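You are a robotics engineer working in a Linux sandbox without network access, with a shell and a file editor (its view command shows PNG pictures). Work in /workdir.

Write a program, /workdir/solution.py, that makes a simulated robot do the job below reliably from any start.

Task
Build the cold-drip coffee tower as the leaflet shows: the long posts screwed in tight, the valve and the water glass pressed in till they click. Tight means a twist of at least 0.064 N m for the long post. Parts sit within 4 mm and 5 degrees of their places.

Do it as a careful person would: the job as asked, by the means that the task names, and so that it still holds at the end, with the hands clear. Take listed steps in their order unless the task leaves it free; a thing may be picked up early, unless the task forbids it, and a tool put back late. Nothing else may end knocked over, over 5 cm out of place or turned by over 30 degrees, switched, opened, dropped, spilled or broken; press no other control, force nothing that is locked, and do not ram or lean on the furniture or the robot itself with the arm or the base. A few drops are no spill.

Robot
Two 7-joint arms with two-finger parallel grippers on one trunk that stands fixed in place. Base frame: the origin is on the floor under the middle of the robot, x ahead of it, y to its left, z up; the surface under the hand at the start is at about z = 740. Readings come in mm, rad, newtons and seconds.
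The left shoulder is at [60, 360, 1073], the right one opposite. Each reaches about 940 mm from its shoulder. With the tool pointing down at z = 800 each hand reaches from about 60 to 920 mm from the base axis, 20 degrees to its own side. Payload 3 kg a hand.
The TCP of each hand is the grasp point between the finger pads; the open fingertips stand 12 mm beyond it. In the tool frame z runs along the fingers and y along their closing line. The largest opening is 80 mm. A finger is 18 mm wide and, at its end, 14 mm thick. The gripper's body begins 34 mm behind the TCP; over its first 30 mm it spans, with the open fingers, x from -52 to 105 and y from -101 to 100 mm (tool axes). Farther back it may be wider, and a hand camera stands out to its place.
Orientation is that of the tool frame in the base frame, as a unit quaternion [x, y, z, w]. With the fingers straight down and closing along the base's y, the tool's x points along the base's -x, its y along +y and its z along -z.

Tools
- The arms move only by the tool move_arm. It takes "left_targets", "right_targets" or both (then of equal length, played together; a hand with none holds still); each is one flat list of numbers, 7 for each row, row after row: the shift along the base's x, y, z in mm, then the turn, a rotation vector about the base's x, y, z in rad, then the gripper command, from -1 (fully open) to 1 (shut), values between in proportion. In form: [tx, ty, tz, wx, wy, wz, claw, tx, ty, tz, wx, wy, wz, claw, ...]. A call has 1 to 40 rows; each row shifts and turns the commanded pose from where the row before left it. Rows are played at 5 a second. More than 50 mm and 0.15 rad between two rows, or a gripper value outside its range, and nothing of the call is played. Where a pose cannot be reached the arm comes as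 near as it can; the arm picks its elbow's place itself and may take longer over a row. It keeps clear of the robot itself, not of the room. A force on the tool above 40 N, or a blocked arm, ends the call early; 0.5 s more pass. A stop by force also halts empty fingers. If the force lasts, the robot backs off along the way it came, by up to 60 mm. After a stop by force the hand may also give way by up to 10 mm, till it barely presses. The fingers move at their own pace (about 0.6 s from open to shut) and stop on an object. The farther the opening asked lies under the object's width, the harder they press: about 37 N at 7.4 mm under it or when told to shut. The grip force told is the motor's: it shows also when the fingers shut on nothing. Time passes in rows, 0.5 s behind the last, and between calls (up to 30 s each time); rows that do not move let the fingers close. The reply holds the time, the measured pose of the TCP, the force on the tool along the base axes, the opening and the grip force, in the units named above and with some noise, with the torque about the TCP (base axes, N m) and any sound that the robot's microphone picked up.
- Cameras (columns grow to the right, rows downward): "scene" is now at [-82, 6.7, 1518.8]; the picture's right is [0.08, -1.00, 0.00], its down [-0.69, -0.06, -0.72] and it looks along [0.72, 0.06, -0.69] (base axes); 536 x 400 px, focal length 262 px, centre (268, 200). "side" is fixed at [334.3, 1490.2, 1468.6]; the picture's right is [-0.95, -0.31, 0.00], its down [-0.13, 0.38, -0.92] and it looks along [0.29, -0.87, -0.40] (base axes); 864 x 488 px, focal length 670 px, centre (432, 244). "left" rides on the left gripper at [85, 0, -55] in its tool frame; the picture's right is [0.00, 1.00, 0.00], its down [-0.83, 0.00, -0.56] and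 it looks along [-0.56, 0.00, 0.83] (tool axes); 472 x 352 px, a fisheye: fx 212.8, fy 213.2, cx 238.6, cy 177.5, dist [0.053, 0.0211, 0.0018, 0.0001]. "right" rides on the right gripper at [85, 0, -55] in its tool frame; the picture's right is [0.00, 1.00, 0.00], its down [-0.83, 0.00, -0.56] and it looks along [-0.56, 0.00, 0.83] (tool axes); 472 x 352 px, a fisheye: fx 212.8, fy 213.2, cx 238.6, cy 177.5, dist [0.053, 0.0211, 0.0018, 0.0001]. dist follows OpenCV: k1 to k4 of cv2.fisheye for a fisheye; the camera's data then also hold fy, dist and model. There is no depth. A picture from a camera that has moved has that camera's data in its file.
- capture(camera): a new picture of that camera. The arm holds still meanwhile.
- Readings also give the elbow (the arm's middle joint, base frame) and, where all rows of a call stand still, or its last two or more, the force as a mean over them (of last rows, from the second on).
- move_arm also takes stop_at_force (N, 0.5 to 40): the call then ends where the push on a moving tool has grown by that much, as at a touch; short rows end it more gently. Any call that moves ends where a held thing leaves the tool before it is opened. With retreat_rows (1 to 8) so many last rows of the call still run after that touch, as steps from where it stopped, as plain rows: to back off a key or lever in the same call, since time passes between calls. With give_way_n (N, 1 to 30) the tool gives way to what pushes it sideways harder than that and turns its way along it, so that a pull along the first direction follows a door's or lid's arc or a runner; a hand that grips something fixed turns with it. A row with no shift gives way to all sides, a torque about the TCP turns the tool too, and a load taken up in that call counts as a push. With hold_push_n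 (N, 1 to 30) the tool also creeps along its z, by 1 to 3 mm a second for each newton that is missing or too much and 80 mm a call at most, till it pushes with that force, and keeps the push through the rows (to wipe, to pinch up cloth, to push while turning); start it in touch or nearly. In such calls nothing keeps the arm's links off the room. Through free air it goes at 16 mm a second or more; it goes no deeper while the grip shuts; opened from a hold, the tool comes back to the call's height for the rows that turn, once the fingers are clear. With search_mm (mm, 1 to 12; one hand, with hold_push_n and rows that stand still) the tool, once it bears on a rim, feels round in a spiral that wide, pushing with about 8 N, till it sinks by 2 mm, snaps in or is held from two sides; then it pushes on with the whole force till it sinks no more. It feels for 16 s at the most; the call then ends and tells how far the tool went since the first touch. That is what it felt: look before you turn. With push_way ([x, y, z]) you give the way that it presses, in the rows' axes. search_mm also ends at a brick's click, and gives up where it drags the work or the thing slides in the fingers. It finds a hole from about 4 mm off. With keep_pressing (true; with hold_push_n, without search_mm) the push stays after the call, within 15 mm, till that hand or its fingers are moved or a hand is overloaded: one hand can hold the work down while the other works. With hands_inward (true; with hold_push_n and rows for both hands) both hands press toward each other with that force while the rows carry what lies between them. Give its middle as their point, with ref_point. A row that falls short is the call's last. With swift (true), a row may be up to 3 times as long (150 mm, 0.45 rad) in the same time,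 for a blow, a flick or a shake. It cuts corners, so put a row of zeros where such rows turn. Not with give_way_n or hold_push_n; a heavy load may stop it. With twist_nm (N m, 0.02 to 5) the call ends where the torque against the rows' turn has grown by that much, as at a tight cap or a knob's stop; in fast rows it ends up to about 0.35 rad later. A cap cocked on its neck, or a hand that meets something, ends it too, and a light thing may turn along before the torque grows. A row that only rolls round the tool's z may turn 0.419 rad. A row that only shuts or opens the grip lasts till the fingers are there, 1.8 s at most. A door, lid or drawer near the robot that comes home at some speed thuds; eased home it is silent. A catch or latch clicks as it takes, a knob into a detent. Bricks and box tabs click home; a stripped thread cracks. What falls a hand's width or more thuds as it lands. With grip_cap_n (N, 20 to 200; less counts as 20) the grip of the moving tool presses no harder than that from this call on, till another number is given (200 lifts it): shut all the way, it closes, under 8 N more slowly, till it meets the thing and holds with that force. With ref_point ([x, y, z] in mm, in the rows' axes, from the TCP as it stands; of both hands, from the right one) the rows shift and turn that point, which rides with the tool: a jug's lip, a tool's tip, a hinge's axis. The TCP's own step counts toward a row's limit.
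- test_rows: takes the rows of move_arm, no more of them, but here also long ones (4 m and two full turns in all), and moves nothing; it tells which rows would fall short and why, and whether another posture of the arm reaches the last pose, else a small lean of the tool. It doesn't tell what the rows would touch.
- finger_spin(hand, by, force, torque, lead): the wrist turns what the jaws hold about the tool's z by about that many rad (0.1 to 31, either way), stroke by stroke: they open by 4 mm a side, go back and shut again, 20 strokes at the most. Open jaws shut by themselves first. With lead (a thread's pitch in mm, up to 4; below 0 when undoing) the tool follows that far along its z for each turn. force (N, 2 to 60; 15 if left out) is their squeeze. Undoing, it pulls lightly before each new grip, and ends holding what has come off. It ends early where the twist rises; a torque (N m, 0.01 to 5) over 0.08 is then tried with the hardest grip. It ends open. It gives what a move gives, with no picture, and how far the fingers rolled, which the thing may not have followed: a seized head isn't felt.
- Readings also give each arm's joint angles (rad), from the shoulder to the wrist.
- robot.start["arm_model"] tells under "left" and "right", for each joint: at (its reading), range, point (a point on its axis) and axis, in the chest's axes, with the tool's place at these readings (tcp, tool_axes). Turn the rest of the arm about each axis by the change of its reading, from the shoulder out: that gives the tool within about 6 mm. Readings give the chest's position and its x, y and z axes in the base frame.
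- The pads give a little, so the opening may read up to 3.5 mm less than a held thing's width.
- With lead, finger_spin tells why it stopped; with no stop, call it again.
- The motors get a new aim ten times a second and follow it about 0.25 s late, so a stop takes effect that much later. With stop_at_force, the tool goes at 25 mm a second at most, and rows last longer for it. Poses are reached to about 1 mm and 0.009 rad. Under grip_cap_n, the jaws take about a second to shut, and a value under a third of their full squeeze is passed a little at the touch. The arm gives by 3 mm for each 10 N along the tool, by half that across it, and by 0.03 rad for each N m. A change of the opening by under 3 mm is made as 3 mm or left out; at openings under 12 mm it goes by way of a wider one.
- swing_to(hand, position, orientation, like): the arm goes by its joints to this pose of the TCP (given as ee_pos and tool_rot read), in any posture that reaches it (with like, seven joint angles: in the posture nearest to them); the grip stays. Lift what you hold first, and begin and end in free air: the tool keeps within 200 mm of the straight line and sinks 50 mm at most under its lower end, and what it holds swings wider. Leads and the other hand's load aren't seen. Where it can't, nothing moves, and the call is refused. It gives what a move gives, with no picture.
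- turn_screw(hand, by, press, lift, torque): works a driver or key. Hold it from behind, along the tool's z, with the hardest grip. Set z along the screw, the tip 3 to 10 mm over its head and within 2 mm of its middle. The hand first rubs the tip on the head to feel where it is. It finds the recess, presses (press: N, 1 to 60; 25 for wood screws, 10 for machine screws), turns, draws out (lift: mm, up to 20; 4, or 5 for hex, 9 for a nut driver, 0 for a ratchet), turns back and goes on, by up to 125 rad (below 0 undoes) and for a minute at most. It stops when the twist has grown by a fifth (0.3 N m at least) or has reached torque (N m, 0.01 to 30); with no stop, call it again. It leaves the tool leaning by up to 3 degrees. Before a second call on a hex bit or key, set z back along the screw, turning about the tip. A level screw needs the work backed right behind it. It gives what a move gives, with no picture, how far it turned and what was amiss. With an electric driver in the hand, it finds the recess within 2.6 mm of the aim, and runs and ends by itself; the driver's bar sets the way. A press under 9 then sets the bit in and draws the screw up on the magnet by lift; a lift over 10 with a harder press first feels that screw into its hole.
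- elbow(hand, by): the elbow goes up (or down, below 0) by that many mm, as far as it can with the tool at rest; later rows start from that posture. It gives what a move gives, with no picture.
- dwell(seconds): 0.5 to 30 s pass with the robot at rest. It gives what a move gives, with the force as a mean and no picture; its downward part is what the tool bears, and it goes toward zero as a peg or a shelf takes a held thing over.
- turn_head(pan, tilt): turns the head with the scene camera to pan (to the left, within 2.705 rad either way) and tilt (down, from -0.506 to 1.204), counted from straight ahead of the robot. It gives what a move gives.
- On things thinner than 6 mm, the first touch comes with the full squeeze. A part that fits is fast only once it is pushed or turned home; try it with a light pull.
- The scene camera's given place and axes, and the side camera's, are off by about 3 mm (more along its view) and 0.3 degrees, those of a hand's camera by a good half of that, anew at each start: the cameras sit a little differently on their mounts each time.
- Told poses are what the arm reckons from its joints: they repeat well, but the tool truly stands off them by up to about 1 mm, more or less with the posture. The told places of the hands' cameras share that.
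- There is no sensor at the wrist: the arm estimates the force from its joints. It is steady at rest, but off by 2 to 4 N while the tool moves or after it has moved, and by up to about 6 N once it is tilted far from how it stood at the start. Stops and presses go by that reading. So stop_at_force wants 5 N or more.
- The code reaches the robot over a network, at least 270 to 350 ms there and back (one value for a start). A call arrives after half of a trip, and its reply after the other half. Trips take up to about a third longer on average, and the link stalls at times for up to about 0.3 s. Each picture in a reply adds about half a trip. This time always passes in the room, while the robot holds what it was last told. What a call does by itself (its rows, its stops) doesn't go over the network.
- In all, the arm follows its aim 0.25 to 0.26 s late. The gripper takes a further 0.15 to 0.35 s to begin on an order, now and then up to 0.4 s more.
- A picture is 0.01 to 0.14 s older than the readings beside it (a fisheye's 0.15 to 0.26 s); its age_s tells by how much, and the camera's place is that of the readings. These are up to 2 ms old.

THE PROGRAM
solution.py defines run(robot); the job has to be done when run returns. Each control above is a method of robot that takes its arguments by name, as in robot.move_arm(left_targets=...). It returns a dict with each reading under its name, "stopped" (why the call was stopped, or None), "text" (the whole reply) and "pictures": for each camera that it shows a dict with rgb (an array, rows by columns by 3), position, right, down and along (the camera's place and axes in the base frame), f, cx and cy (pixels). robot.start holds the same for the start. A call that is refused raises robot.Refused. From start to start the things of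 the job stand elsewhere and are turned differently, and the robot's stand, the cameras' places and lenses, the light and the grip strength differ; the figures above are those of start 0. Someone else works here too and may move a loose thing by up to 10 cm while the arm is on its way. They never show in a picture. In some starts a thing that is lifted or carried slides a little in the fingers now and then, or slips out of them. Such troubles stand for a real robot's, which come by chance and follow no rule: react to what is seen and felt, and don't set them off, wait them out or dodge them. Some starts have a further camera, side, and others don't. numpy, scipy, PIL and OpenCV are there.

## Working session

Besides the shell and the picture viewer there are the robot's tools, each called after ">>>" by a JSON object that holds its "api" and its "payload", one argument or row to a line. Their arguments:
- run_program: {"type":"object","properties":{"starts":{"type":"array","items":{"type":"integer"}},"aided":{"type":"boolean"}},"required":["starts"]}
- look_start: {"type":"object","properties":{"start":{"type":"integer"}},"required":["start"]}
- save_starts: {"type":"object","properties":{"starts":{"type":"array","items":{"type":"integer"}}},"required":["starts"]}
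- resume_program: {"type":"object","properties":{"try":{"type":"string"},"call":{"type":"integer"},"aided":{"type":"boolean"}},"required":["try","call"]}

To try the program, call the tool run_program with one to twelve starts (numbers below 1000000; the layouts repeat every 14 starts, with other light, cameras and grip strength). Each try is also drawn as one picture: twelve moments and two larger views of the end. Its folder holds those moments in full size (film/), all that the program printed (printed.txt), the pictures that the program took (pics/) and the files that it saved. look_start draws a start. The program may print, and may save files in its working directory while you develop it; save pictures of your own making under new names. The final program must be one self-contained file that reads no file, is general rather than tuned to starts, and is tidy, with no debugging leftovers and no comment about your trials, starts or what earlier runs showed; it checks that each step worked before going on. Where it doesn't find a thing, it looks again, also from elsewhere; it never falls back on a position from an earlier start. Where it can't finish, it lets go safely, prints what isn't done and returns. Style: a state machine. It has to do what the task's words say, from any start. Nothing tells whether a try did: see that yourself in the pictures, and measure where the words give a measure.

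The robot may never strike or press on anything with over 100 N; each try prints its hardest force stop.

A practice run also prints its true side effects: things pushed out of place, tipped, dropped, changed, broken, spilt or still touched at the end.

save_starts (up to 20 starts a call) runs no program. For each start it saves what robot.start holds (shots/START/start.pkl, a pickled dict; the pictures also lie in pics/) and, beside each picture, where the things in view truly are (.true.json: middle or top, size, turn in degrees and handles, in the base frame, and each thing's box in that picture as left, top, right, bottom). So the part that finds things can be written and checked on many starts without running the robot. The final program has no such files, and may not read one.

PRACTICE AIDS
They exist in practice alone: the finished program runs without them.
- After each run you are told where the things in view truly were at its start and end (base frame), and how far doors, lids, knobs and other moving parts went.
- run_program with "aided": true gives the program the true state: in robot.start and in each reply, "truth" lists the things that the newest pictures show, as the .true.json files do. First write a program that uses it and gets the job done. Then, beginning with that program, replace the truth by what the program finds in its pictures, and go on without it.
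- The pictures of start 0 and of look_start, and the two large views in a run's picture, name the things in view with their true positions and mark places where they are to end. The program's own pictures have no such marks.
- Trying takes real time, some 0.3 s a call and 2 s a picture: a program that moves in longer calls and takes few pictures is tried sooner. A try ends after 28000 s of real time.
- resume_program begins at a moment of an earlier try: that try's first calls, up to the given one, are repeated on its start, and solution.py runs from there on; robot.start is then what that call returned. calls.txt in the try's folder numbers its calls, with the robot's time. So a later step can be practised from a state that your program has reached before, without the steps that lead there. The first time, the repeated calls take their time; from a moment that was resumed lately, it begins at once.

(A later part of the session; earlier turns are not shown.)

```bash
cd /workdir; cat src/s3_vision.py
```

```text
# ------------------------------------------------------------------------------------------------ vision

# Each material's look as a mix of (share, brightness, warmth, greenness, and the spread of these three),
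# all as logarithms against the table top's colour.
COLOURS = {
    WOOD: [(0.90, -0.07, 0.73, 0.109, 0.21, 0.09, 0.018), (0.10, 0.22, 0.40, 0.065, 0.17, 0.14, 0.023)],
    BIRCH: [(0.89, 0.11, 0.43, 0.101, 0.18, 0.07, 0.018), (0.11, -0.34, 0.49, 0.099, 0.34, 0.08, 0.018)],
    WALNUT: [(0.50, -0.73, 0.74, 0.009, 0.16, 0.11, 0.020), (0.34, -0.98, 0.95, 0.041, 0.19, 0.09, 0.026),
             (0.16, -0.28, 0.39, 0.001, 0.23, 0.14, 0.030)],
    BRASS: [(0.52, -0.93, 1.73, 0.387, 0.19, 0.13, 0.046), (0.30, -0.71, 1.37, 0.301, 0.27, 0.13, 0.050),
            (0.18, -0.31, 1.00, 0.240, 0.34, 0.17, 0.049)],
    GLASS: [(0.60, -0.09, 0.13, 0.098, 0.19, 0.08, 0.022), (0.40, -0.24, 0.23, 0.092, 0.17, 0.09, 0.021)],
    STEEL: [(0.62, -0.24, 0.24, 0.055, 0.23, 0.09, 0.018), (0.38, 0.31, 0.07, 0.043, 0.26, 0.09, 0.018)],
    WHITE: [(1.00, 0.27, 0.18, 0.060, 0.21, 0.09, 0.018)],
    BLACK: [(0.65, -1.41, 0.18, 0.015, 0.41, 0.13, 0.028), (0.35, -1.89, 0.33, -0.016, 0.26, 0.19, 0.046)],
    FLOOR: [(0.76, -0.15, 0.56, 0.047, 0.26, 0.11, 0.018), (0.24, -1.12, 0.15, 0.048, 0.46, 0.56, 0.055)],
    CLOTH: [(0.64, -0.46, 0.51, -0.088, 0.47, 0.14, 0.056), (0.36, -0.98, 1.05, -0.335, 0.44, 0.24, 0.118)],
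    GROUNDS: [(1.00, -1.70, 0.51, -0.056, 0.20, 0.09, 0.033)],
    HOLE: [(0.64, -2.18, 0.51, -0.078, 0.20, 0.24, 0.057), (0.36, -1.58, 1.06, 0.036, 0.21, 0.16, 0.071)],
    INK: [(1.00, -0.60, -0.10, 0.030, 0.30, 0.20, 0.040)],
    MIRROR: [(0.50, -0.24, 0.24, 0.055, 0.23, 0.09, 0.018), (0.50, -0.30, 0.50, 0.080, 0.25, 0.10, 0.020)],
}
FAR = 1e4


def told_pose(picture):
    return frame(picture['position'], spin(rotvec(np.c_[picture['right'], picture['down'], picture['along']])))


class Eye:
    """One hand's camera: its lens, its colour balance, its told place on the tool and the correction of that."""

    def __init__(self, picture, tool):
        self.mount = inv(tool) @ told_pose(picture)
        self.focal, self.centre = np.array([picture['f'], picture['fy']]), np.array([picture['cx'], picture['cy']])
        self.dist, self.size = np.array(picture['dist']), np.array(picture['rgb'].shape[1::-1])
        self.fix, self.table_colour, self.hands = np.eye(4), np.array([0.66, 0.46, 0.27]), {}
        self.shape = tuple(self.size[::-1] // 2)
        xy = (grid(np.arange(self.shape[0]), np.arange(self.shape[1]))[:, ::-1] * 2 + 0.5 - self.centre) / self.focal
        angles = np.linspace(0, 1.6, 200)
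        angle = np.interp(norm(xy, axis=1), self.bend(angles), angles)
        self.rays = np.c_[unit(xy) * np.sin(angle)[:, None], np.cos(angle)]
        self.rim = angle > 1.06

    def bend(self, angle):
        k, a = self.dist, angle * angle
        return angle * (1 + a * (k[0] + a * (k[1] + a * (k[2] + a * k[3]))))

    def project(self, P):
        """Pixels and distances of points given in the camera's frame."""
        aside = np.maximum(np.hypot(P[..., 0], P[..., 1]), 1e-9)
        scale = self.bend(np.arctan2(aside, P[..., 2])) / aside
        return self.centre + self.focal * P[..., :2] * scale[..., None], np.hypot(aside, P[..., 2])

    def hand_depth(self, gap):
        """Distance to the own hand along each ray; nought outside the lens's circle."""
        gap = round(gap)
        if gap not in self.hands:
            T = self.mount @ self.fix
            rays, depth = self.rays @ T[:3, :3].T + 1e-9, np.where(self.rim, 0, FAR)
            for block in hand_blocks(gap):
                a, b = (block.low - 2.5 - T[:3, 3]) / rays, (block.high + 2.5 - T[:3, 3]) / rays
                enter, leave = np.minimum(a, b).max(1), np.maximum(a, b).min(1)
                depth = np.where((enter < leave) & (enter > 0), np.minimum(depth, enter), depth)
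            self.hands[gap] = depth
        return self.hands[gap]


class View:
    """A picture of a hand's camera. `held` is what the hand carried at the time."""

    def __init__(self, picture, eye, gap):
        self.eye, self.gap, self.rgb, self.traced, self.held = eye, gap, picture['rgb'], {}, []
        self.told = told_pose(picture)
        self.tool = self.told @ inv(eye.mount)

    @property
    def T(self):
        return self.told @ self.eye.fix

    @cached_property
    def tone(self):
        """Brightness, warmth and greenness of each pixel."""
        r, g, b = np.log(self.rgb / (255 * self.eye.table_colour) * [1.3, 1, 0.6] + 0.08).transpose(2, 0, 1)
        return np.stack([(r + g + b) / 3, r - b, g - (r + b) / 2], -1).astype(np.float32)

    @cached_property
    def materials(self):
        """For each material, how far each pixel looks like it rather than like anything else (0 to 1)."""
        tone = cv2.GaussianBlur(self.tone, (0, 0), 0.7).transpose(2, 0, 1).copy()
        like = np.zeros((len(COLOURS),) + tone.shape[1:], np.float32)
        for material, mix in COLOURS.items():
            for share, *numbers in mix:
                off = sum(((tone[k] - numbers[k]) / numbers[k + 3]) ** 2 for k in range(3))
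                like[material] += share / math.prod(numbers[3:]) * (1 + off / 8) ** -5.5
        usual = like.mean(0) + 0.15 * (like[WOOD] + like[BIRCH] + like[FLOOR]) + 0.01
        return like / (like + usual)

    def project(self, P):
        T = self.T
        return self.eye.project((P - T[:3, 3]) @ T[:3, :3])

    def pixel(self, uv, stride=1):
        """Row and column indices for these pixels."""
        col, row = (np.clip(uv[..., k] + 0.5, 0, self.eye.size[k] - 1).astype(int) // stride for k in range(2))
        return row, col

    def trace(self, thing):
        """The rays that meet the thing's round pieces, at what distance and on what material."""
        local, known = inv(thing.T) @ self.T, self.traced.get(thing.name)
        if known is None or np.abs(known[0] - local).max() > 1 or np.abs(known[0] - local)[:, :3].max() > 0.02:
            model, start = thing.model, local[:3, 3]
            rays, towards = self.eye.rays @ local[:3, :3].T, model.middle - start
            along = rays @ towards
            half = model.radius ** 2 - towards @ towards + along ** 2
            live = np.flatnonzero((half > 0) & (along > -model.radius))
            reached, end = np.maximum(along - np.sqrt(np.abs(half)), 5), along + np.sqrt(np.abs(half))
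            met = np.zeros(len(rays), bool)
            for _ in range(40 if model.rounds else 0):
                gap = model.distance(start + rays[live] * reached[live, None], model.rounds)
                reached[live] += np.maximum(gap, 0.6)
                met[live[gap < 0.4]] = True
                live = live[(gap >= 0.4) & (reached[live] < end[live])]
            material = model.material(start + rays[met] * reached[met, None])
            known = self.traced[thing.name] = local, np.flatnonzero(met), reached[met], material
        return known[1:]

    def cover(self, things):
        """Half-size pictures of the distance to the hand or the nearest of these things, and of what it is made."""
        depth = self.eye.hand_depth(self.gap).copy()
        family = np.zeros(len(depth), np.uint8)
        for thing in things + self.held:
            rays, distance, material = self.trace(thing)
            nearer = distance < depth[rays]
            depth[rays[nearer]], family[rays[nearer]] = distance[nearer], FAMILY[material[nearer]]
        depth = depth.reshape(self.eye.shape).astype(np.float32)
        depth[[0, -1]] = depth[:, [0, -1]] = 0
        return cv2.erode(depth, np.ones((3, 3))), cv2.dilate(family.reshape(self.eye.shape), np.ones((3, 3)))

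    def sight(self, P, cover, material=None):
        """Pixels of these points, and whether each is in sight and not in front of more of that material."""
        uv, distance = self.project(P)
        cell = self.pixel(uv, 2)
        seen = cover[0][cell] > distance - 4
        if material is not None:
            seen &= (cover[0][cell] == FAR) | (cover[1][cell] != FAMILY[material])
        return uv, seen

    def match(self, P, material, cover):
        """For sets of points (..., n, 3) whose first half should show a material and whose second half should not:
        each half's agreement, and the share of it that tells, as (2, ..., 2)."""
        uv, seen = self.sight(P, cover, material)
        agree = (2 * self.materials[(material,) + self.pixel(uv)] - 1) * seen
        halves = seen.shape[:-1] + (2, -1)
        return np.array([agree.reshape(halves).mean(-1) * [1, -1], seen.reshape(halves).mean(-1)])

    def measure(self, thing, reach, cover):
        """Seeks the thing's edges within `reach` pixels. Gives for each its point, its outward way, how far out
        it was found (mm), pixels per mm, how clear it was (0 to 1) and its material."""
        T = thing.T
        eye = (inv(T) @ self.T)[:3, 3]
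        step = max(3 * norm(eye - thing.model.middle) / self.eye.focal[0], 1.5)
        P, tangent, out, material = thing.model.edges(eye, step)
        P, tangent, out = place(T, P), tangent @ T[:3, :3].T, out @ T[:3, :3].T
        uv, seen = self.sight(P, cover)
        P, tangent, out, material, uv = P[seen], tangent[seen], out[seen], material[seen], uv[seen]
        if not len(P):
            return np.zeros((0, 10))
        along = unit(self.project(P + 0.3 * tangent)[0] - uv)
        across = along[:, ::-1] * [1, -1]
        scale = ((self.project(P + 0.3 * out)[0] - uv) * across).sum(1) / 0.3
        across, scale = across * np.sign(scale)[:, None], np.abs(scale)
        ticks = np.arange(-2 * reach - 6, 2 * reach + 7) / 2
        lines = uv[:, None] + ticks[:, None] * across[:, None]
        tone = sum(cv2.remap(self.tone, (lines + side * along[:, None]).astype(np.float32), None, cv2.INTER_CUBIC)
                   for side in (-0.7, 0.7)) / 2
        tone = tone * [1, 1, 1.5] * np.exp(0.5 * tone[..., :1])
        slope = norm(tone[:, 6:-4] + tone[:, 7:-3] - tone[:, 4:-6] - tone[:, 3:-7], axis=-1) / 2
        inside = self.materials[(material[:, None],) + self.pixel(lines)]
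        drop = (inside[:, :-12] + inside[:, 2:-10] - inside[:, 10:-2] - inside[:, 12:]) / 2
        drawn = material == INK
        slope[drawn], drop[drawn] = np.maximum((tone[:, :-10] + tone[:, 10:] - 2 * tone[:, 5:-5])[drawn] @ [1, 1, 0], 0), 0.5
        peak = (slope[:, 1:-1] >= slope[:, :-2]) & (slope[:, 1:-1] > slope[:, 2:])
        clear = peak * slope[:, 1:-1] / (slope[:, 1:-1] + 0.12) * np.clip(0.3 + drop, 0.05, 1)
        best = (clear * np.exp(-(ticks[6:-6] / reach) ** 2)).argmax(1)
        rows = np.arange(len(P))
        a, b, c = (slope[rows, best + k] for k in range(3))
        offset = ticks[6 + best] + np.clip((a - c) / np.minimum(a - 2 * b + c, -1e-6), -1, 1) / 4
        return np.c_[P, out, offset / scale, scale, clear[rows, best], material]


def twist(step, about):
    """The rigid motion for a shift (first three) and a turn about a point (last three)."""
    R = spin(step[3:])
    return frame(about + step[:3] - R @ about, R)


def edge_terms(edges, about, reach):
    """Linear terms of a rigid motion about a point, the misfits and the weights, for measured edges."""
    P, out, offset, scale, clear = edges[:, :3], edges[:, 3:6], *edges[:, 6:9].T
    weight = clear * scale ** 2 / (1 + (offset * scale / (0.25 * reach)) ** 2) ** 2
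    return np.c_[out, np.cross(P - about, out)], offset, weight


def fit(thing, views, others, spread, reaches=(6, 4, 3, 2, 2), along=()):
    """Moves a thing, and `along` with it, onto their edges in the views. `spread` is how far it may be off: along
    and about its own axes. Its outline may also seem a little swollen or shrunk. Gives the thing at its new pose
    and the share of the edges that were found there."""
    group, motion, moved = [thing, *along], np.eye(4), np.zeros(7)
    sights = [(member, view, view.cover(others + [t for t in group if t is not member])) for member in group for view in views]
    prior, basis = np.diag(0.6 / np.square([*spread, 0.15])), np.kron(np.eye(2), thing.T[:3, :3])
    for reach in reaches:
        edges = np.concatenate([view.measure(member.at(motion @ member.T), reach, cover) for member, view, cover in sights])
        edges[:, 6] -= moved[6] * (edges[:, 9] != INK)
        for _ in range(3):
            middle = place(motion, [thing.middle])[0]
            J, offset, weight = edge_terms(edges, middle, reach)
            J = np.c_[J @ basis, edges[:, 9] != INK]
            step = np.linalg.solve(J.T * weight @ J + prior, J.T @ (weight * offset) - prior @ moved)
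            moved += step
            edges[:, 6] -= J @ step
            motion = twist(basis @ step[:6], middle) @ motion
    found = np.minimum(edges[:, 8] / 0.35, 1) * np.exp(-edges[:, 6] ** 2 / (1.5 / edges[:, 7] ** 2 + 0.3))
    weight = (np.bincount(edges[:, 9].astype(int)) + 10.0)[edges[:, 9].astype(int)] ** -0.5
    return thing.at(motion @ thing.T), found @ weight / (weight.sum() + 1)


def rate(model, middles, ups, views, covers):
    """How well a round model with these middles and axes matches the views' colours (1 at best)."""
    total = np.zeros((2, len(middles), 2))
    for view, cover in zip(views, covers):
        back = view.T[:3, 3] - middles
        slant = np.round(np.degrees(angle_between(back, ups)) / 10).astype(int) * 10
        kinds, which = np.unique(slant, return_inverse=True)
        P, material = (np.array(rows)[which] for rows in zip(*map(model.template, kinds)))
        nearness = (250 / np.maximum(norm(back, axis=1, keepdims=True), 150)) ** 2
        total += nearness * view.match(place(frame(middles, axes(ups, back)), P), material, cover)
    return total[0] / (total[1] + 0.2) @ [0.6, 0.4]


def best_views(point, views, things, count):
    """The nearest views that have this point in sight, and their covers."""
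    around = point + 25 * np.r_[np.eye(3), -np.eye(3)[:2]]
    views = [view for view in views if view.sight(around, view.cover([]))[1].mean() > 0.5]
    views = sorted(views, key=lambda view: norm(view.T[:3, 3] - point))[:count]
    return views, [view.cover(things) for view in views]


def share_of(material, points, views, things, blur=5):
    """How far the views show this material at these points, where no known thing accounts for it."""
    total, sight = np.zeros(len(points)), np.zeros(len(points))
    for view in views:
        uv, seen = view.sight(points, view.cover(things), material)
        weight = seen * (300 / np.maximum(norm(points - view.T[:3, 3], axis=1), 200)) ** 2
        total += weight * cv2.blur(view.materials[material], (blur, blur))[view.pixel(uv)]
        sight += weight
    return total / (sight + 0.4)


def peaks(points, score, count, apart):
    spots, score = [], score.copy()
    while len(spots) < count and score.max() > 0.15:
        spots.append(points[score.argmax()])
        score[norm((points - spots[-1])[:, :2], axis=1) < apart] = 0
    return spots


def foot(model, ups):
    """How far a round model reaches below its middle when its axis points these ways."""
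    r, z = model.pieces[0][0].a.T
    return (r * np.hypot(ups[:, :1], ups[:, 1:2]) - (z - model.middle[2]) * ups[:, 2:]).max(1)


def climb(model, middles, ups, views, covers, flat):
    """Improves guesses at a round model's middle and axis by the views' colours. Gives the best unlike poses.
    `flat` keeps the guesses' height and axis."""
    rng, freedom = np.random.default_rng(0), np.array([[[1, 1, 0]], [[0, 0, 0]]]) if flat else 1
    for noise, count in ((5, 12), (4, 9), (3, 7), (2, 5), (1.2, 4), (0, 3)):
        middles[:, 2] = np.maximum(middles[:, 2], TABLE_Z - 1 + foot(model, ups))
        score, kept = rate(model, middles, ups, views, covers), []
        least = score.max() - 0.12 - 0.05 * noise
        while len(kept) < count and score.max() > least:
            kept.append(score.argmax())
            score[(ups @ ups[kept[-1]] > 0.88) & (norm(middles - middles[kept[-1]], axis=1) < 0.5 * model.radius)] = -9
        again = np.repeat(kept, 30 if noise else 1)
        shake = rng.normal(size=(2, len(again), 3)) * noise * freedom * (np.arange(len(again)) % 30 > 0)[:, None]
        middles, ups = middles[again] + shake[0], unit(ups[again] + shake[1] * 1.5 / model.radius)
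    return frame(middles - ups * model.middle[2], axes(ups))


def guesses(model, spot, height=None):
    """Middles and axes for a round model that stands or lies near a spot, or stands at a known height there."""
    rng, large = np.random.default_rng(0), model.radius > 75
    if height is not None:
        shifts = grid(span(-56, 56, 8), span(-56, 56, 8), [TABLE_Z + height + model.middle[2] - spot[2]])
        return spot + shifts, np.tile(Z, (len(shifts), 1))
    ups = unit(rng.normal(size=(400 if large else 1000, 3)))
    ups[:300 if large else 120], ups[-40:] = Z, -Z
    ups[:, 2] = np.abs(ups[:, 2]) if large else ups[:, 2]
    middles = spot + model.radius * (0.25 * rng.normal(size=ups.shape) + 0.3 * ups * rng.normal(size=(len(ups), 1)))
    if spot[2] < TABLE_Z + 100:
        middles[:, 2] = TABLE_Z + foot(model, ups) + rng.choice([0, 0, 5, 10, 10, 22, 22 if large else 2, 34], len(ups))
    return middles, ups


def turn_to_holes(thing, views, covers):
    """Turns a disc about its axis till its holes and sockets lie where the views show them."""
    if len(thing.model.pieces) == 1:
        return thing
    marks = np.array([at + [0, 0, solid.a[:, 1].max()] for solid, at in thing.model.pieces[1:]])
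    poses = thing.T @ frame(R=turn(Z, np.radians(np.arange(0, 120, 2))))
    score = np.zeros(len(poses))
    for view, cover in zip(views, covers):
        uv, seen = view.sight(place(poses, marks), cover)
        look = np.stack([-cv2.blur(view.tone[..., 0], (3, 3)), 2 * cv2.blur(view.materials[BRASS], (9, 9))])
        look = look[((np.arange(len(marks)) >= 3).astype(int),) + view.pixel(uv)]
        if seen.any():
            score += ((look - np.median(look[seen])) * seen).sum(1)
    return thing.at(poses[score.argmax()])


LOOSE, FLAT = (8, 8, 8, 0.2, 0.2, 0.1), (6, 6, 0.01, 1e-4, 1e-4, 0.1)
SURE, CERTAIN = 0.4, 0.6


def quality(thing, found, views, covers):
    """How sure it is that the thing is there: by its colours and by its edges."""
    return (rate(thing.model, thing.middle[None], thing.axis[None], views, covers)[0] + found) / 2


def right_way_round(thing, views, others, margin):
    """A post end for end, if that suits the views better by a margin. Otherwise the thing as it is."""
    if thing.model not in POST_SEATS:
        return thing
    shoulders = thing.model.pieces[0][0].a[3:5, 1]
    ways = thing, thing.at(thing.T @ frame(shoulders.sum() * Z, turn(X, np.pi)))
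    (_, found), (other, better) = (fit(way, views, others, (1, 1, 1, 0.01, 0.01, 0.01)) for way in ways)
    return other if better > found + margin else thing


def topple(thing, views, covers, others):
    """Tries a thing in all the ways in which it can rest round its middle, since the colours of mirrors and glass
    may mislead. Gives the best, and how sure that is."""
    turns = [turn(Z, yaw) @ turn(Y, math.radians(slant)) for slant in set(RESTS.get(thing.model, {0: 0}).values())
             for yaw in np.arange(16 if slant else 1) * np.pi / 8]
    fitted = [fit(thing.at(frame(thing.middle - R @ thing.model.middle, R)), views, others, LOOSE) for R in turns]
    return max([(t, quality(t, found, views, covers)) for t, found in fitted], key=itemgetter(1))


def polish(thing, sureness, views, covers, others, tries):
    """Shakes a doubtful pose and fits it anew, to get it out of a false fit. Gives the best, and how sure that is."""
    rng = np.random.default_rng(0)
    for attempt in range(tries):
        if sureness > CERTAIN:
            break
        shake = twist(rng.normal(size=6) * np.repeat([2.5, 0.06 * (1 + attempt % 4)], 3), thing.middle)
        rival, found = fit(thing.at(shake @ thing.T), views, others, LOOSE, (4, 3, 2, 2))
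        thing, sureness = max((thing, sureness), (rival, quality(rival, found, views, covers)), key=itemgetter(1))
    return thing, sureness


def best_pose(thing, middles, ups, views, others, flat=False):
    """The thing in the pose that suits the views best, starting from these guesses, and how sure that is."""
    near, covers = best_views(middles.mean(0), views, others, 6)
    poses = climb(thing.model, middles, ups, near, covers, flat) if near else []
    fitted = [fit(turn_to_holes(thing.at(T), near, covers), near, others, FLAT if flat else LOOSE) for T in poses]
    thing, sureness = max([(t, quality(t, found, near, covers)) for t, found in fitted] + [(thing, 0)], key=itemgetter(1))
    if not flat and SURE - 0.17 < sureness < SURE + 0.08:
        thing, sureness = max((thing, sureness), topple(thing, near, covers, others), key=itemgetter(1))
    if flat or sureness < SURE - 0.05:
        return thing, sureness
    return polish(right_way_round(thing, near, others, 0), sureness, near, covers, others, 4 + 24 // len(near))


def slips(held, gap, downs):
    """Poses in the tool's frame that a held thing may have come to between the fingers, and the kind of each: swung
    or levered, slid, slid and swung, slid and levered, or (-1) not between the pads. The first is the pose it had."""
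    count, rng = 2400, np.random.default_rng(0)
    slides, blends, swings, tilts = rng.uniform([-12, 0, 0, -0.3], [36, 1, 1, 0.3], (count, 4)).T * (np.arange(count) > 0)
    down, kind = unit((np.c_[blends, 1 - blends] @ downs) * [1, 0, 1]), np.arange(count) % 4
    swings *= np.clip(angle_about(Y, held.middle[None], down), -1, 1)
    poses = frame((slides * (kind > 0))[:, None] * down, turn(Y, np.choose(kind, [swings + tilts, 0, swings, tilts]))) @ held.T
    pads = [grid(span(*PAD[:, 0], 3), [side * gap / 2], span(*PAD[:, 1], 2.5)) for side in (-1, 1)]
    pinched = np.abs(np.mean([held.model.distance(place(inv(poses), pad)).min(1) for pad in pads], 0) + 0.8) < 1.8
    return poses, np.where(pinched, kind, -1)


def fit_held(thing, view, others, downs):
    """Finds a held thing anew, also where it has turned, slid or swung between the fingers. `downs` are the ways,
    in the tool's frame, in which its weight pulled at the last look and pulls now."""
    model, covers, spread = thing.model, [view.cover(others)], np.array([0.7, 0.5, 0.7, 0.005, 0.012, 0.01])

    def unlike(a, b):
        return norm(place(a - b, [model.middle])[..., 0, :], axis=-1) + 30 * norm((a - b)[..., :3, 2], axis=-1)

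    stayed, found = fit(thing, [view], others, spread)
    if len(model.pieces) > 1:
        turned = fit(turn_to_holes(stayed, [view], covers), [view], others, spread)
        stayed, found = max((stayed, found), turned, key=itemgetter(1))
    poses, kinds = slips(thing.at(inv(view.tool) @ thing.T), view.gap, downs)
    options = [(stayed if found > 0.3 else thing, max(found + 0.09, 0.45) if kinds[0] == 0 else 0)]
    if options[0][1] < 0.8:
        poses, best = view.tool @ poses, 0
        score = rate(model, place(poses, [model.middle])[:, 0], poses[:, :3, 2], [view], covers)
        for kind in (0, 1, 0, 1, 2, 3) * 3:
            kinds[unlike(poses, poses[best]) < 3.5] = -1
            if kind in kinds:
                best = np.where(kinds == kind, score, -9).argmax()
                slipped, share = fit(thing.at(poses[best]), [view], others, 1.5 * spread)
                options.append((slipped, share - 0.12 * (unlike(slipped.T, thing.T) < 7.5)))
    note('  held', found, [(round(float(q), 2), round(float(norm(t.middle - thing.middle)))) for t, q in sorted(options[1:], key=itemgetter(1))[-2:]]) if max(q for _, q in options) > options[0][1] or found < 0.45 else None  # DEBUG
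    return max(options, key=itemgetter(1))[0]


def slide(model, start, scatter, views, others):
    """Shifts and turns a block on the table, about `scatter` from a start, to where its top matches the views."""
    block, rng, covers = model.pieces[0][0], np.random.default_rng(0), [view.cover(others) for view in views]
    rim = block.edges(None, (block.high - block.low).sum() / 80)
    best, spread = start, np.array(scatter, float)
    for _ in range(7):
        band = np.clip(spread[0] / 2, 6, 50)
        points = np.concatenate([rim[:, :3] + rim[:, 6:9] * band * k for k in (-1.5, -0.5, 0.5, 1.5)])
        steps = rng.normal(size=(200, 3)) * spread * (np.arange(200) > 0)[:, None]
        poses = frame(best[:3, 3] + np.c_[steps[:, :2], np.zeros(200)], turn(Z, steps[:, 2]) @ best[:3, :3])
        P = place(poses, points)
        total = sum(view.match(P, np.array(block.material), cover) for view, cover in zip(views, covers))
        score = (total[0] / (total[1] + 0.5)).mean(-1)
        best, spread = poses[score.argmax()], spread * 0.55
    return best, score.max()


def balance(views):
    """Takes the table top's colour, in the views of one camera, as that camera's measure for all colours."""
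    colours = []
    for view in views:
        x, y, _ = view.tool[:3, 3]
        uv, seen = view.sight(grid(span(x - 150, x + 250, 8), span(y - 300, y + 300, 8), [TABLE_Z]), view.cover([]))
        colours.append(view.rgb[view.pixel(uv[seen])] + 1.0)
    colours = np.concatenate(colours)
    colours = colours[colours[:, 1] > np.percentile(colours[:, 1], 35)]
    warmth = colours[:, 0] / colours[:, 2]
    views[0].eye.table_colour = np.median(colours[warmth > np.percentile(warmth, 60)], 0) / 255


def calibrate(views, things, others):
    """Fits the place of one camera on its hand, together with things that lie flat at known heights."""
    eye, things, size = views[0].eye, list(things), 6 + 3 * len(things)
    prior, moved = np.diag(0.6 / np.square([2, 2, 2] + [0.004] * 3 + [8, 8, 0.1] * len(things))), np.zeros(size)
    for reach in (7, 5, 4, 3, 2, 2):
        normal, right = prior.copy(), -prior @ moved
        for view in views:
            for k, thing in enumerate(things):
                if norm(thing.middle - view.T[:3, 3]) < 450:
                    edges = view.measure(thing, reach, view.cover([t for t in others if t.name != thing.name]))
                    own, offset, weight = edge_terms(edges, thing.middle, reach)
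                    J = np.zeros((len(edges), size))
                    J[:, :6] = -edge_terms(edges, view.T[:3, 3], reach)[0] @ np.kron(np.eye(2), view.T[:3, :3])
                    J[:, 6 + 3 * k:9 + 3 * k] = own[:, [0, 1, 5]]
                    normal, right = normal + 0.1 * J.T * weight @ J, right + 0.1 * J.T @ (weight * offset)
        step = np.linalg.solve(normal, right)
        moved += step
        eye.fix = eye.fix @ twist(step[:6], np.zeros(3))
        things = [thing.at(twist(np.array([x, y, 0, 0, 0, yaw]), thing.middle) @ thing.T)
                  for thing, (x, y, yaw) in zip(things, step[6:].reshape(-1, 3))]
    eye.hands.clear()
```

```bash
cd /workdir; cat src/s4_world.py src/s7_hand.py
```

```text
# ------------------------------------------------------------------------------------------------- world

PARTS = {'base': BASE, 'flask': FLASK, **dict.fromkeys(LONG_POSTS, LONG_POST), 'cup shelf': CUP_SHELF,
         'grounds cup': CUP, 'drip screen': SCREEN, **dict.fromkeys(SHORT_POSTS, SHORT_POST), 'top shelf': TOP_SHELF,
         'valve': VALVE, 'water glass': WATER_GLASS, 'lid': LID}
DISCS = ['base', 'cup shelf', 'top shelf']
LOOSE_PARTS = ['flask', 'grounds cup', 'drip screen', 'valve', 'water glass', 'lid']
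GLASSWARE = ['flask', 'grounds cup', 'water glass']
TELLTALES = {BASE: [WALNUT], CUP_SHELF: [WALNUT], TOP_SHELF: [WALNUT], LID: [WALNUT], FLASK: [GLASS],
             CUP: [GLASS, GROUNDS], WATER_GLASS: [GLASS], SCREEN: [STEEL], VALVE: [BLACK], LONG_POST: [BRASS],
             SHORT_POST: [BRASS]}


def level(T, height):
    return frame((T[0, 3], T[1, 3], height), axes(Z, T[:3, 0]))


def clash(a, b):
    """Whether two things claim much the same room."""
    if norm(a.middle - b.middle) > a.model.radius + b.model.radius:
        return False
    a, b = sorted((a, b), key=lambda thing: thing.model.radius)
    gaps = b.distance(place(a.T, a.model.surface(6)))
    least = a.model.radius * (0.9 if a.name in GLASSWARE and b.name in GLASSWARE else 0.55)
    crowded = a.model.radius > 0.6 * b.model.radius and norm(a.middle - b.middle) < least
    return crowded or np.mean(gaps < -2) > 0.1 or gaps.min() < -8


def borne(thing, things):
    """Whether a thing is about as low as the table top or touches one of these, and so is not in mid-air."""
    balls = part_balls(thing.model, thing.T)
    return balls[:, 2].min() < TABLE_Z + 30 or clearance(balls, things) < 6


class World:
    """Where things are, where those in doubt were last thought to be, and which parts sit in the tower."""

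    def __init__(self):
        self.things, self.doubted, self.table, self.built = {}, {}, None, []

    def __getitem__(self, name):
        return self.things[name]

    def put(self, thing):
        self.things[thing.name] = thing
        self.doubted.pop(thing.name, None)

    def doubt(self, name):
        if name in self.things:
            self.doubted[name] = self.things.pop(name)

    def others(self, *names):
        return [thing for name, thing in self.things.items() if name not in names]

    def seat(self, name):
        return Thing(name, PARTS[name], self['base'].T @ STEPS[name].seat)

    def later(self, name):
        """The other things as they will be when this part's turn has come."""
        before = list(STEPS)[:list(STEPS).index(name)]
        return self.others(name, *before) + [self.seat(part) for part in before]

    def set_base(self, T):
        self.put(self['base'].at(level(T, TABLE_Z)))
        for name in self.built:
            self.put(self.seat(name))

    def refit_tower(self, views):
        """Fits the tower anew, as one body. Gives the base's pose just as these views show it. Where a shelf in
        the hand hides the tower, its turn is left as it is."""
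        others, start, rng, best = self.others('base', *self.built), self['base'], np.random.default_rng(0), (None, -1)
        turns = not any(thing.name in DISCS for view in views for thing in view.held)
        for scatter in (0, 1, 1, 1, 2, 2, 2):
            shake = twist(rng.normal(size=6) * [5, 5, 0, 0, 0, 0.08 * turns] * scatter, start.middle)
            base, *parts = (self[name].at(shake @ self[name].T) for name in ['base'] + self.built)
            reaches = (18, 13, 9, 6, 4, 3, 2, 2) if scatter else (9, 6, 4, 3, 2, 2)
            base, found = fit(base, views, others, (4, 4, 1.5, 0.005, 0.005, 0.04 if turns else 0.001), reaches, parts)
            best = max(best, (base, found - 0.04 * bool(scatter)), key=itemgetter(1))
            if best[1] > 0.48:
                break
        base, found = best
        note('tower', found, scatter, base.T[:3, 3] - start.T[:3, 3], np.degrees(rotvec(base.T[:3, :3] @ start.T[:3, :3].T)), against_truth(base))  # DEBUG
        if found < 0.3:
            return start.T
        self.set_base(base.T)
        return base.T

    def true_seat(self, name, views):
        """A part's seat just as these views show it: by the tower, and then by the parts that take it."""
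        base, step = self.refit_tower(views), STEPS[name]
        tower = {part: self[part].at(base @ inv(self['base'].T) @ self[part].T) for part in ['base'] + self.built}
        drawn, seen = [], []
        for support in step.supports:
            others = [tower.get(thing.name, thing) for thing in self.others(support)]
            thing, _ = fit(tower[support], views, others, (0.6, 0.6, 0.01, 1e-4, 1e-4, 0.008), (3, 2, 2))
            marks = circle_of_three(0) if support in DISCS else [np.zeros(3)]
            drawn.append(place(tower[support].T, marks))
            seen.append(place(thing.T, marks))
        drawn, seen = np.concatenate(drawn), np.concatenate(seen)
        spokes = drawn - drawn.mean(0)
        yaw = np.cross(spokes, seen - drawn)[:, 2].sum() / ((spokes ** 2).sum() + 1)
        note('supports', (seen - drawn).mean(0), np.degrees(yaw)) if norm((seen - drawn).mean(0)) > 0.3 else None  # DEBUG
        return twist(np.r_[(seen - drawn).mean(0), yaw * Z], drawn.mean(0)) @ base @ step.seat

    def sits(self, name, views):
        """Whether the views show a part in its seat, rather than above it or beside it."""
        seat, others = Thing(name, PARTS[name], self.true_seat(name, views)), self.others(name)
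        near, covers = best_views(seat.middle, views, others, 6)
        options = [(seat, 0)]
        for height in np.arange(0, STEPS[name].depth + 3, 4) if near else ():
            thing, found = fit(seat.at(frame(height * Z) @ seat.T), near, others, (1, 1, 1, 0.02, 0.02, 0.02), (4, 3, 2, 2))
            options.append((thing, quality(thing, found, near, covers) + 0.1 * (height == 0)))
        thing, sureness = max(options, key=itemgetter(1))
        note('sits', np.array([s for _, s in options[1:]]), thing.middle - seat.middle, np.degrees(angle_between(thing.axis, Z)))  # DEBUG
        self.put(seat)
        return sureness > SURE and norm(thing.middle - seat.middle) < 3.5 and angle_between(thing.axis, Z) < 0.08

    def follow(self, name, views, margin):
        """Finds a loose part anew at its known place, or near there if that suits the views better by a margin.
        Gives how sure that is."""
        (thing, sureness), others = self.refit(self[name], views, (1.5, 1.5, 1.5, 0.03, 0.03, 0.03)), self.others(name)
        near, covers = best_views(thing.middle, views, others, 6)
        note('follow', sureness, thing.middle - self[name].middle, np.degrees(angle_between(thing.axis, self[name].axis)))  # DEBUG
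        if near and sureness < CERTAIN - margin:
            rival, better = max(polish(thing, sureness, near, covers, others, 20),
                                best_pose(thing, *guesses(thing.model, thing.middle), views, others), key=itemgetter(1))
            note('  rival', better, rival.middle - thing.middle, np.degrees(angle_between(thing.axis, rival.axis)))  # DEBUG
            if better > sureness + margin:
                thing, sureness = rival, better
        note('  followed', against_truth(thing)) if against_truth(thing) else None  # DEBUG
        if sureness > SURE:
            self.put(thing)
            if thing.axis[2] > 0.999:
                self.put(thing.at(frame(thing.middle, axes(Z, thing.T[:3, 0])) @ frame(-thing.model.middle)))
                self.put(self.refit(self[name], views, (1, 1, 1, 1e-4, 1e-4, 0.03))[0])
        return sureness

    def find(self, names, views, heights=None, least=SURE):
        """Searches the table for parts that may be taken for each other, perhaps standing at known heights.
        Gives the names of those not found."""
        for name in names:
            self.things.pop(name, None)
        points = grid(span(480, 1050, 8), span(-650, 750, 8), TABLE_Z + np.array([8, 20, 32, 46, 60]))
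        for shelf in set(DISCS) & set(self.built):
            points = np.r_[points, self[shelf].middle + grid(span(-72, 72, 8), span(-72, 72, 8), span(10, 100, 15))]
        known, size, spots = self.others(), PARTS[names[0]].radius, {}
        for material in {material for name in names for material in TELLTALES[PARTS[name]]}:
            spots[material] = peaks(points, share_of(material, points, views, known, 61 if size > 75 else 5), 10, 1.3 * size)
        options = {name: [(None, 0)] for name in names}
        for name in self.doubted.keys() & names:
            thing, sureness = self.refit(self.doubted[name], views)
            options[name] += [(thing, sureness + 0.04)] * int(sureness > least - 0.08)
        for batch, enough in ((slice(0), CERTAIN + 0.05), (slice(len(names) + 1), SURE + 0.12), (slice(len(names) + 1, None), 0)):
            for name, height in zip(names, heights or [None] * len(names)):
                for spot in (spot for material in TELLTALES[PARTS[name]] for spot in spots[material][batch]):
                    starts = guesses(PARTS[name], spot, height)
                    thing, sureness = best_pose(Thing(name, PARTS[name]), *starts, views, known, height is not None)
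                    if sureness > least and borne(thing, known) and not any(clash(thing, other) for other in known):
                        options[name].append((thing, sureness))
            for choice in sorted(product(*options.values()), key=lambda choice: -sum(sureness for _, sureness in choice)):
                things = [thing for thing, _ in choice if thing]
                if not any(clash(a, b) for a, b in combinations(things, 2)):
                    break
            if min(sureness for _, sureness in choice) > enough:
                break
        for thing in things:
            self.put(thing)
        self.debug = getattr(self, 'debug', []) + [[[(round(float(q), 2), t.name, t.middle.round().astype(int).tolist()) for t, q in sorted(o[1:], key=lambda c: -c[1])[:3]]] for o in options.values()]  # DEBUG
        return [name for name in names if name not in self.things]

    def refit(self, thing, views, spread=LOOSE):
        """Fits a thing anew. Gives it at its new pose, and how sure that is."""
        others = self.others(thing.name)
        near, covers = best_views(thing.middle, views, others, 6)
        if not near:
            return thing, 0
        thing, found = fit(thing, near, others, spread)
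        return thing, quality(thing, found, near, covers) if thing.name in PARTS else found

    def find_fixtures(self, views):
        """Places the boards under their shelves, calibrates the cameras by them, and finds table and leaflet."""
        for name, model, shelf in (('post board', POST_BOARD, 'cup shelf'), ('glass board', GLASS_BOARD, 'top shelf')):
            seat = frame(SHELF_SEATS[PARTS[shelf]])
            near, covers = best_views(self[shelf].middle, views, self.others(), 6)
            starts = frame(self[shelf].T[:3, 3], turn(Z, np.radians([0, 90, 180, 270]))) @ inv(seat)
            pose, _ = max((slide(model, T, (12, 12, 0.25), near, self.others()) for T in starts), key=itemgetter(1))
            self.put(self.refit(Thing(name, model, pose), views, FLAT)[0])
            for kind, seats in POST_SEATS.items() if model is POST_BOARD else ():
                for post_name, at in zip([n for n in PARTS if PARTS[n] is kind], seats):
                    self.put(Thing(post_name, kind, self[name].T @ frame(at)))
        flat = DISCS + ['post board', 'glass board']
        for eye in {view.eye for view in views}:
            calibrate([view for view in views if view.eye is eye], [self[name] for name in flat], self.others())
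        for name in flat:
            self.put(self.refit(self[name], views, FLAT)[0])
        x, y, _ = self['base'].middle
        table, _ = slide(TABLE, frame((x - 170, y, TABLE_Z)), (60, 80, 0.03), views, self.others())
        starts = frame(table[:3, 3] + grid([430], [-300, 0, 300], [0]), table[:3, :3] @ LEAFLET_LEAN)
        leaflet, _ = max((slide(LEAFLET, T, (60, 90, 0.12), views, self.others()) for T in starts), key=itemgetter(1))
        self.table = Thing('table', TABLE, table)
        self.put(Thing('leaflet', LEAFLET, leaflet))

    def understand(self, views):
        """Finds everything in views of the whole table. Gives the names of the parts that are missing."""
        self.things = {}
        if self.find(DISCS, views, [SHELF_SEATS.get(PARTS[name], 0 * Z)[2] for name in DISCS]):
            return [name for name in PARTS if name not in self.things]
        self.find_fixtures(views)
        self.doubted['grounds cup'], astray = Thing('grounds cup', CUP, self['glass board'].T @ frame(CUP_SEAT)), []
        for name in LONG_POSTS + SHORT_POSTS:
            thing, sureness = self.refit(self[name], views, (3, 3, 0.5, 0.03, 0.03, 0.01))
            self.put(thing)
            if sureness < SURE:
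                astray.append(name)
        groups = [GLASSWARE, ['valve'], ['drip screen'], ['lid']] + [[name] for name in astray]
        return [name for group in groups for name in self.find(group, views)]


# -------------------------------------------------------------------------------------------------- hands

class Trouble(Exception):
    """A step didn't go as planned."""


def between(a, b, shares):
    """Poses at these shares of the straight way from a to b."""
    shares = np.asarray(shares, float)[..., None]
    return frame(a[:3, 3] + shares * (b - a)[:3, 3], spin(shares * rotvec(b[:3, :3] @ a[:3, :3].T)) @ a[:3, :3])


def apart(a, b):
    """The distance and the angle between two poses."""
    return norm((b - a)[:3, 3]), norm(rotvec(b[:3, :3] @ a[:3, :3].T))


def line(a, b, step):
    """Poses on the straight way from a to b, a row apart."""
    distance, angle = apart(a, b)
    return between(a, b, span(0, 1, 1 / max(distance / step, angle / min(0.14, step / 60), 1))[1:])


class Hand:
    """One arm with its gripper and camera. `T` is the tool's measured pose and `aim` the one it was last sent to.
    `load` is the held part, posed in the tool's frame. `tried` are the tool's poses that were made for in this step."""

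    def __init__(self, robot, side):
        start = robot.start
        self.robot, self.side, self.claw, self.load, self.heard, self.tried = robot, side, -1.0, None, '', []
        self.arm = Arm(start['arm_model'][side], frame(start['chest position'], np.array(start['chest axes']).T))
        self.call('dwell', seconds=0.5)
        self.eye = Eye(self.picture(), self.T)

    @property
    def held(self):
        """The load, posed in the room."""
        return self.load.at(self.T @ self.load.T)

    def call(self, control, **arguments):
        try:
            reply = getattr(self.robot, control)(**arguments)
        except self.robot.Refused as refusal:
            raise Trouble(f'{control} was refused: {refusal}') from None
        turned = Rotation.from_quat(reply[f'{self.side}_tool_rot']).as_matrix()
        self.T = self.aim = frame(reply[f'{self.side}_ee_pos'], turned)
        self.q, self.gap = np.array(reply[f'{self.side}_joint angles']), reply[f'{self.side}_finger_gap']
        self.heard += str(reply.get('heard') or '')
        return reply

    def picture(self):
        return self.robot.capture(camera=self.side)['pictures'][self.side]

    def look(self):
        view = View(self.picture(), self.eye, self.gap)
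        self.T = view.tool
        return view

    def near(self, T, distance):
        return np.all(np.array(apart(self.T, T)) < [distance, distance / 100])

    def play(self, poses, rest=1, **options):
        """Leads the tool through these poses, a row each, and rests for some rows. Gives why it stopped early."""
        path = np.concatenate([[self.aim], poses] + [poses[-1:]] * rest)
        turns = rotvec(path[1:, :3, :3] @ path[:-1, :3, :3].swapaxes(1, 2))
        rows = np.c_[np.diff(path[:, :3, 3], axis=0), turns, np.full(len(turns), self.claw)].round(5)
        for first in range(0, len(rows), 40):
            targets = {f'{self.side}_targets': rows[first:first + 40].ravel().tolist()}
            stopped = self.call('move_arm', **targets, **options)['stopped']
            if stopped:
                return stopped
        if self.near(path[-1], 2):
            self.aim = between(path[-1], self.T, 0.35)
        return None

    def move(self, T, step=45.0, **options):
        return self.play(line(self.aim, T, step), **options)

    def feel(self, T, step=5):
        """Goes slowly to a pose where nothing should be in the way."""
        if self.move(T, step, stop_at_force=10) and not self.near(T, 2.5):
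            raise Trouble(f'the {self.side} hand met something')

    def lower(self, distance, force):
        """Goes slowly down. Gives whether it came to push with that force."""
        return bool(self.move(raised(self.aim, -distance), 1.5, stop_at_force=force))

    def roll(self, angle, step=0.4, pitch=0):
        """Turns the tool about its own axis, going ahead by `pitch` for each full turn. Gives how far it turned."""
        start, angles = self.q[6], span(0, angle, step)[1:]
        self.play(self.aim @ frame(np.outer(angles * pitch / (2 * np.pi), Z), turn(Z, angles)))
        return self.arm.sense * (self.q[6] - start)

    def roll_room(self):
        """How far the tool can roll back and forth without the last joint nearing its ends."""
        return sorted(self.arm.sense * (np.array([self.arm.low[6] + 0.65, self.arm.high[6] - 0.65]) - self.q[6]))

    def set_gap(self, gap):
        """Sets the fingers' opening for the rows to come."""
        self.claw = float(np.clip(1 - 2 * gap / FULL_GAP, -1, 1))

    def grip(self, gap):
        self.set_gap(gap)
        if self.play(self.aim[None], rest=0):
            self.play(self.aim[None], rest=0)

    def balls(self):
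        own = hand_balls(round(max(self.gap, FULL_GAP * (1 - self.claw) / 2)))
        return own if self.load is None else np.r_[own, part_balls(self.load.model, self.load.T)]

    def leg(self, a, b):
        """The tool's poses, a row apart, as the joints go evenly from one posture to another."""
        path = self.arm.forward(joint_line(a, b, 0.005))[0]
        rows = np.cumsum([max(np.divide(apart(*pair), (42, 0.125))) + 1e-6 for pair in pairwise(path)])
        return path[1:][np.searchsorted(rows, span(0, rows[-1], 1)[1:] - 1e-9)]

    def travel(self, T, things, toll=lambda places: 0, like=None):
        """Goes to a pose on a way that is clear of these things."""
        for attempt in range(3):
            goal, cost = self.arm.postures(T[None], like)
            way = find_way(self.arm, self.q, goal[0], self.balls(), things, toll) if cost[0] < np.inf else None
            if way is None:
                raise Trouble(f'the {self.side} hand finds no way')
            path = np.concatenate([self.leg(a, b) for a, b in pairwise(way)])
            path[-1] = T
            stopped = self.play(path) if attempt < 2 else self.swing(T, goal[0])
            if self.load and self.gap < SHUT_GAP:
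                raise Trouble('it has slipped out')
            if self.near(T, 5):
                return
            if 'force' in (stopped or ''):
                break
        raise Trouble(f'the {self.side} hand was stopped on its way: {stopped}')

    def swing(self, T, q):
        return self.call('swing_to', hand=self.side, position=T[:3, 3].tolist(), like=q.tolist(),
                         orientation=Rotation.from_matrix(T[:3, :3]).as_quat().tolist())['stopped']

    def scan(self, point, things):
        """Takes pictures all round from above a point, or from as near to there as the hand can get."""
        inward = unit((self.arm.shoulder - point) * [1, 1, 0])
        shifts = grid([0, 50, 100, 150, 200], [0, 50, 100, 150, 200, 260]) @ [Z, inward]
        stations = frame(point * [1, 1, 0] + (TABLE_Z + 220) * Z + shifts[np.argsort(norm(shifts, axis=1))], DOWN)
        rolls = span(self.arm.low[6] + 0.5, self.arm.high[6] - 0.5, 0.4)
        for q, cost in zip(*self.arm.postures(stations)):
            q = np.c_[np.tile(q[:6], (len(rolls), 1)), rolls[::1 if self.q[6] < rolls.mean() else -1]]
            poses = self.arm.forward(q)[0]
            if cost < 1 and min(clearance(carried(poses, self.balls()), things).min(), clearance(self.arm.balls(q), things)[0]) > 22:
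                self.travel(poses[0], things, like=q[0])
                views = [self.look()]
                for k in range(1, len(poses) - 3, 4):
                    self.roll(self.arm.sense * (q[k + 3, 6] - q[k - 1, 6]))
                    views.append(self.look())
                return views
        return []

    def park(self, things):
        home = frame(self.arm.shoulder + [380, 190 * self.arm.outward, -50], DOWN)
        if norm(self.T[:3, 3] - home[:3, 3]) > 20:
            self.travel(home, things)
```

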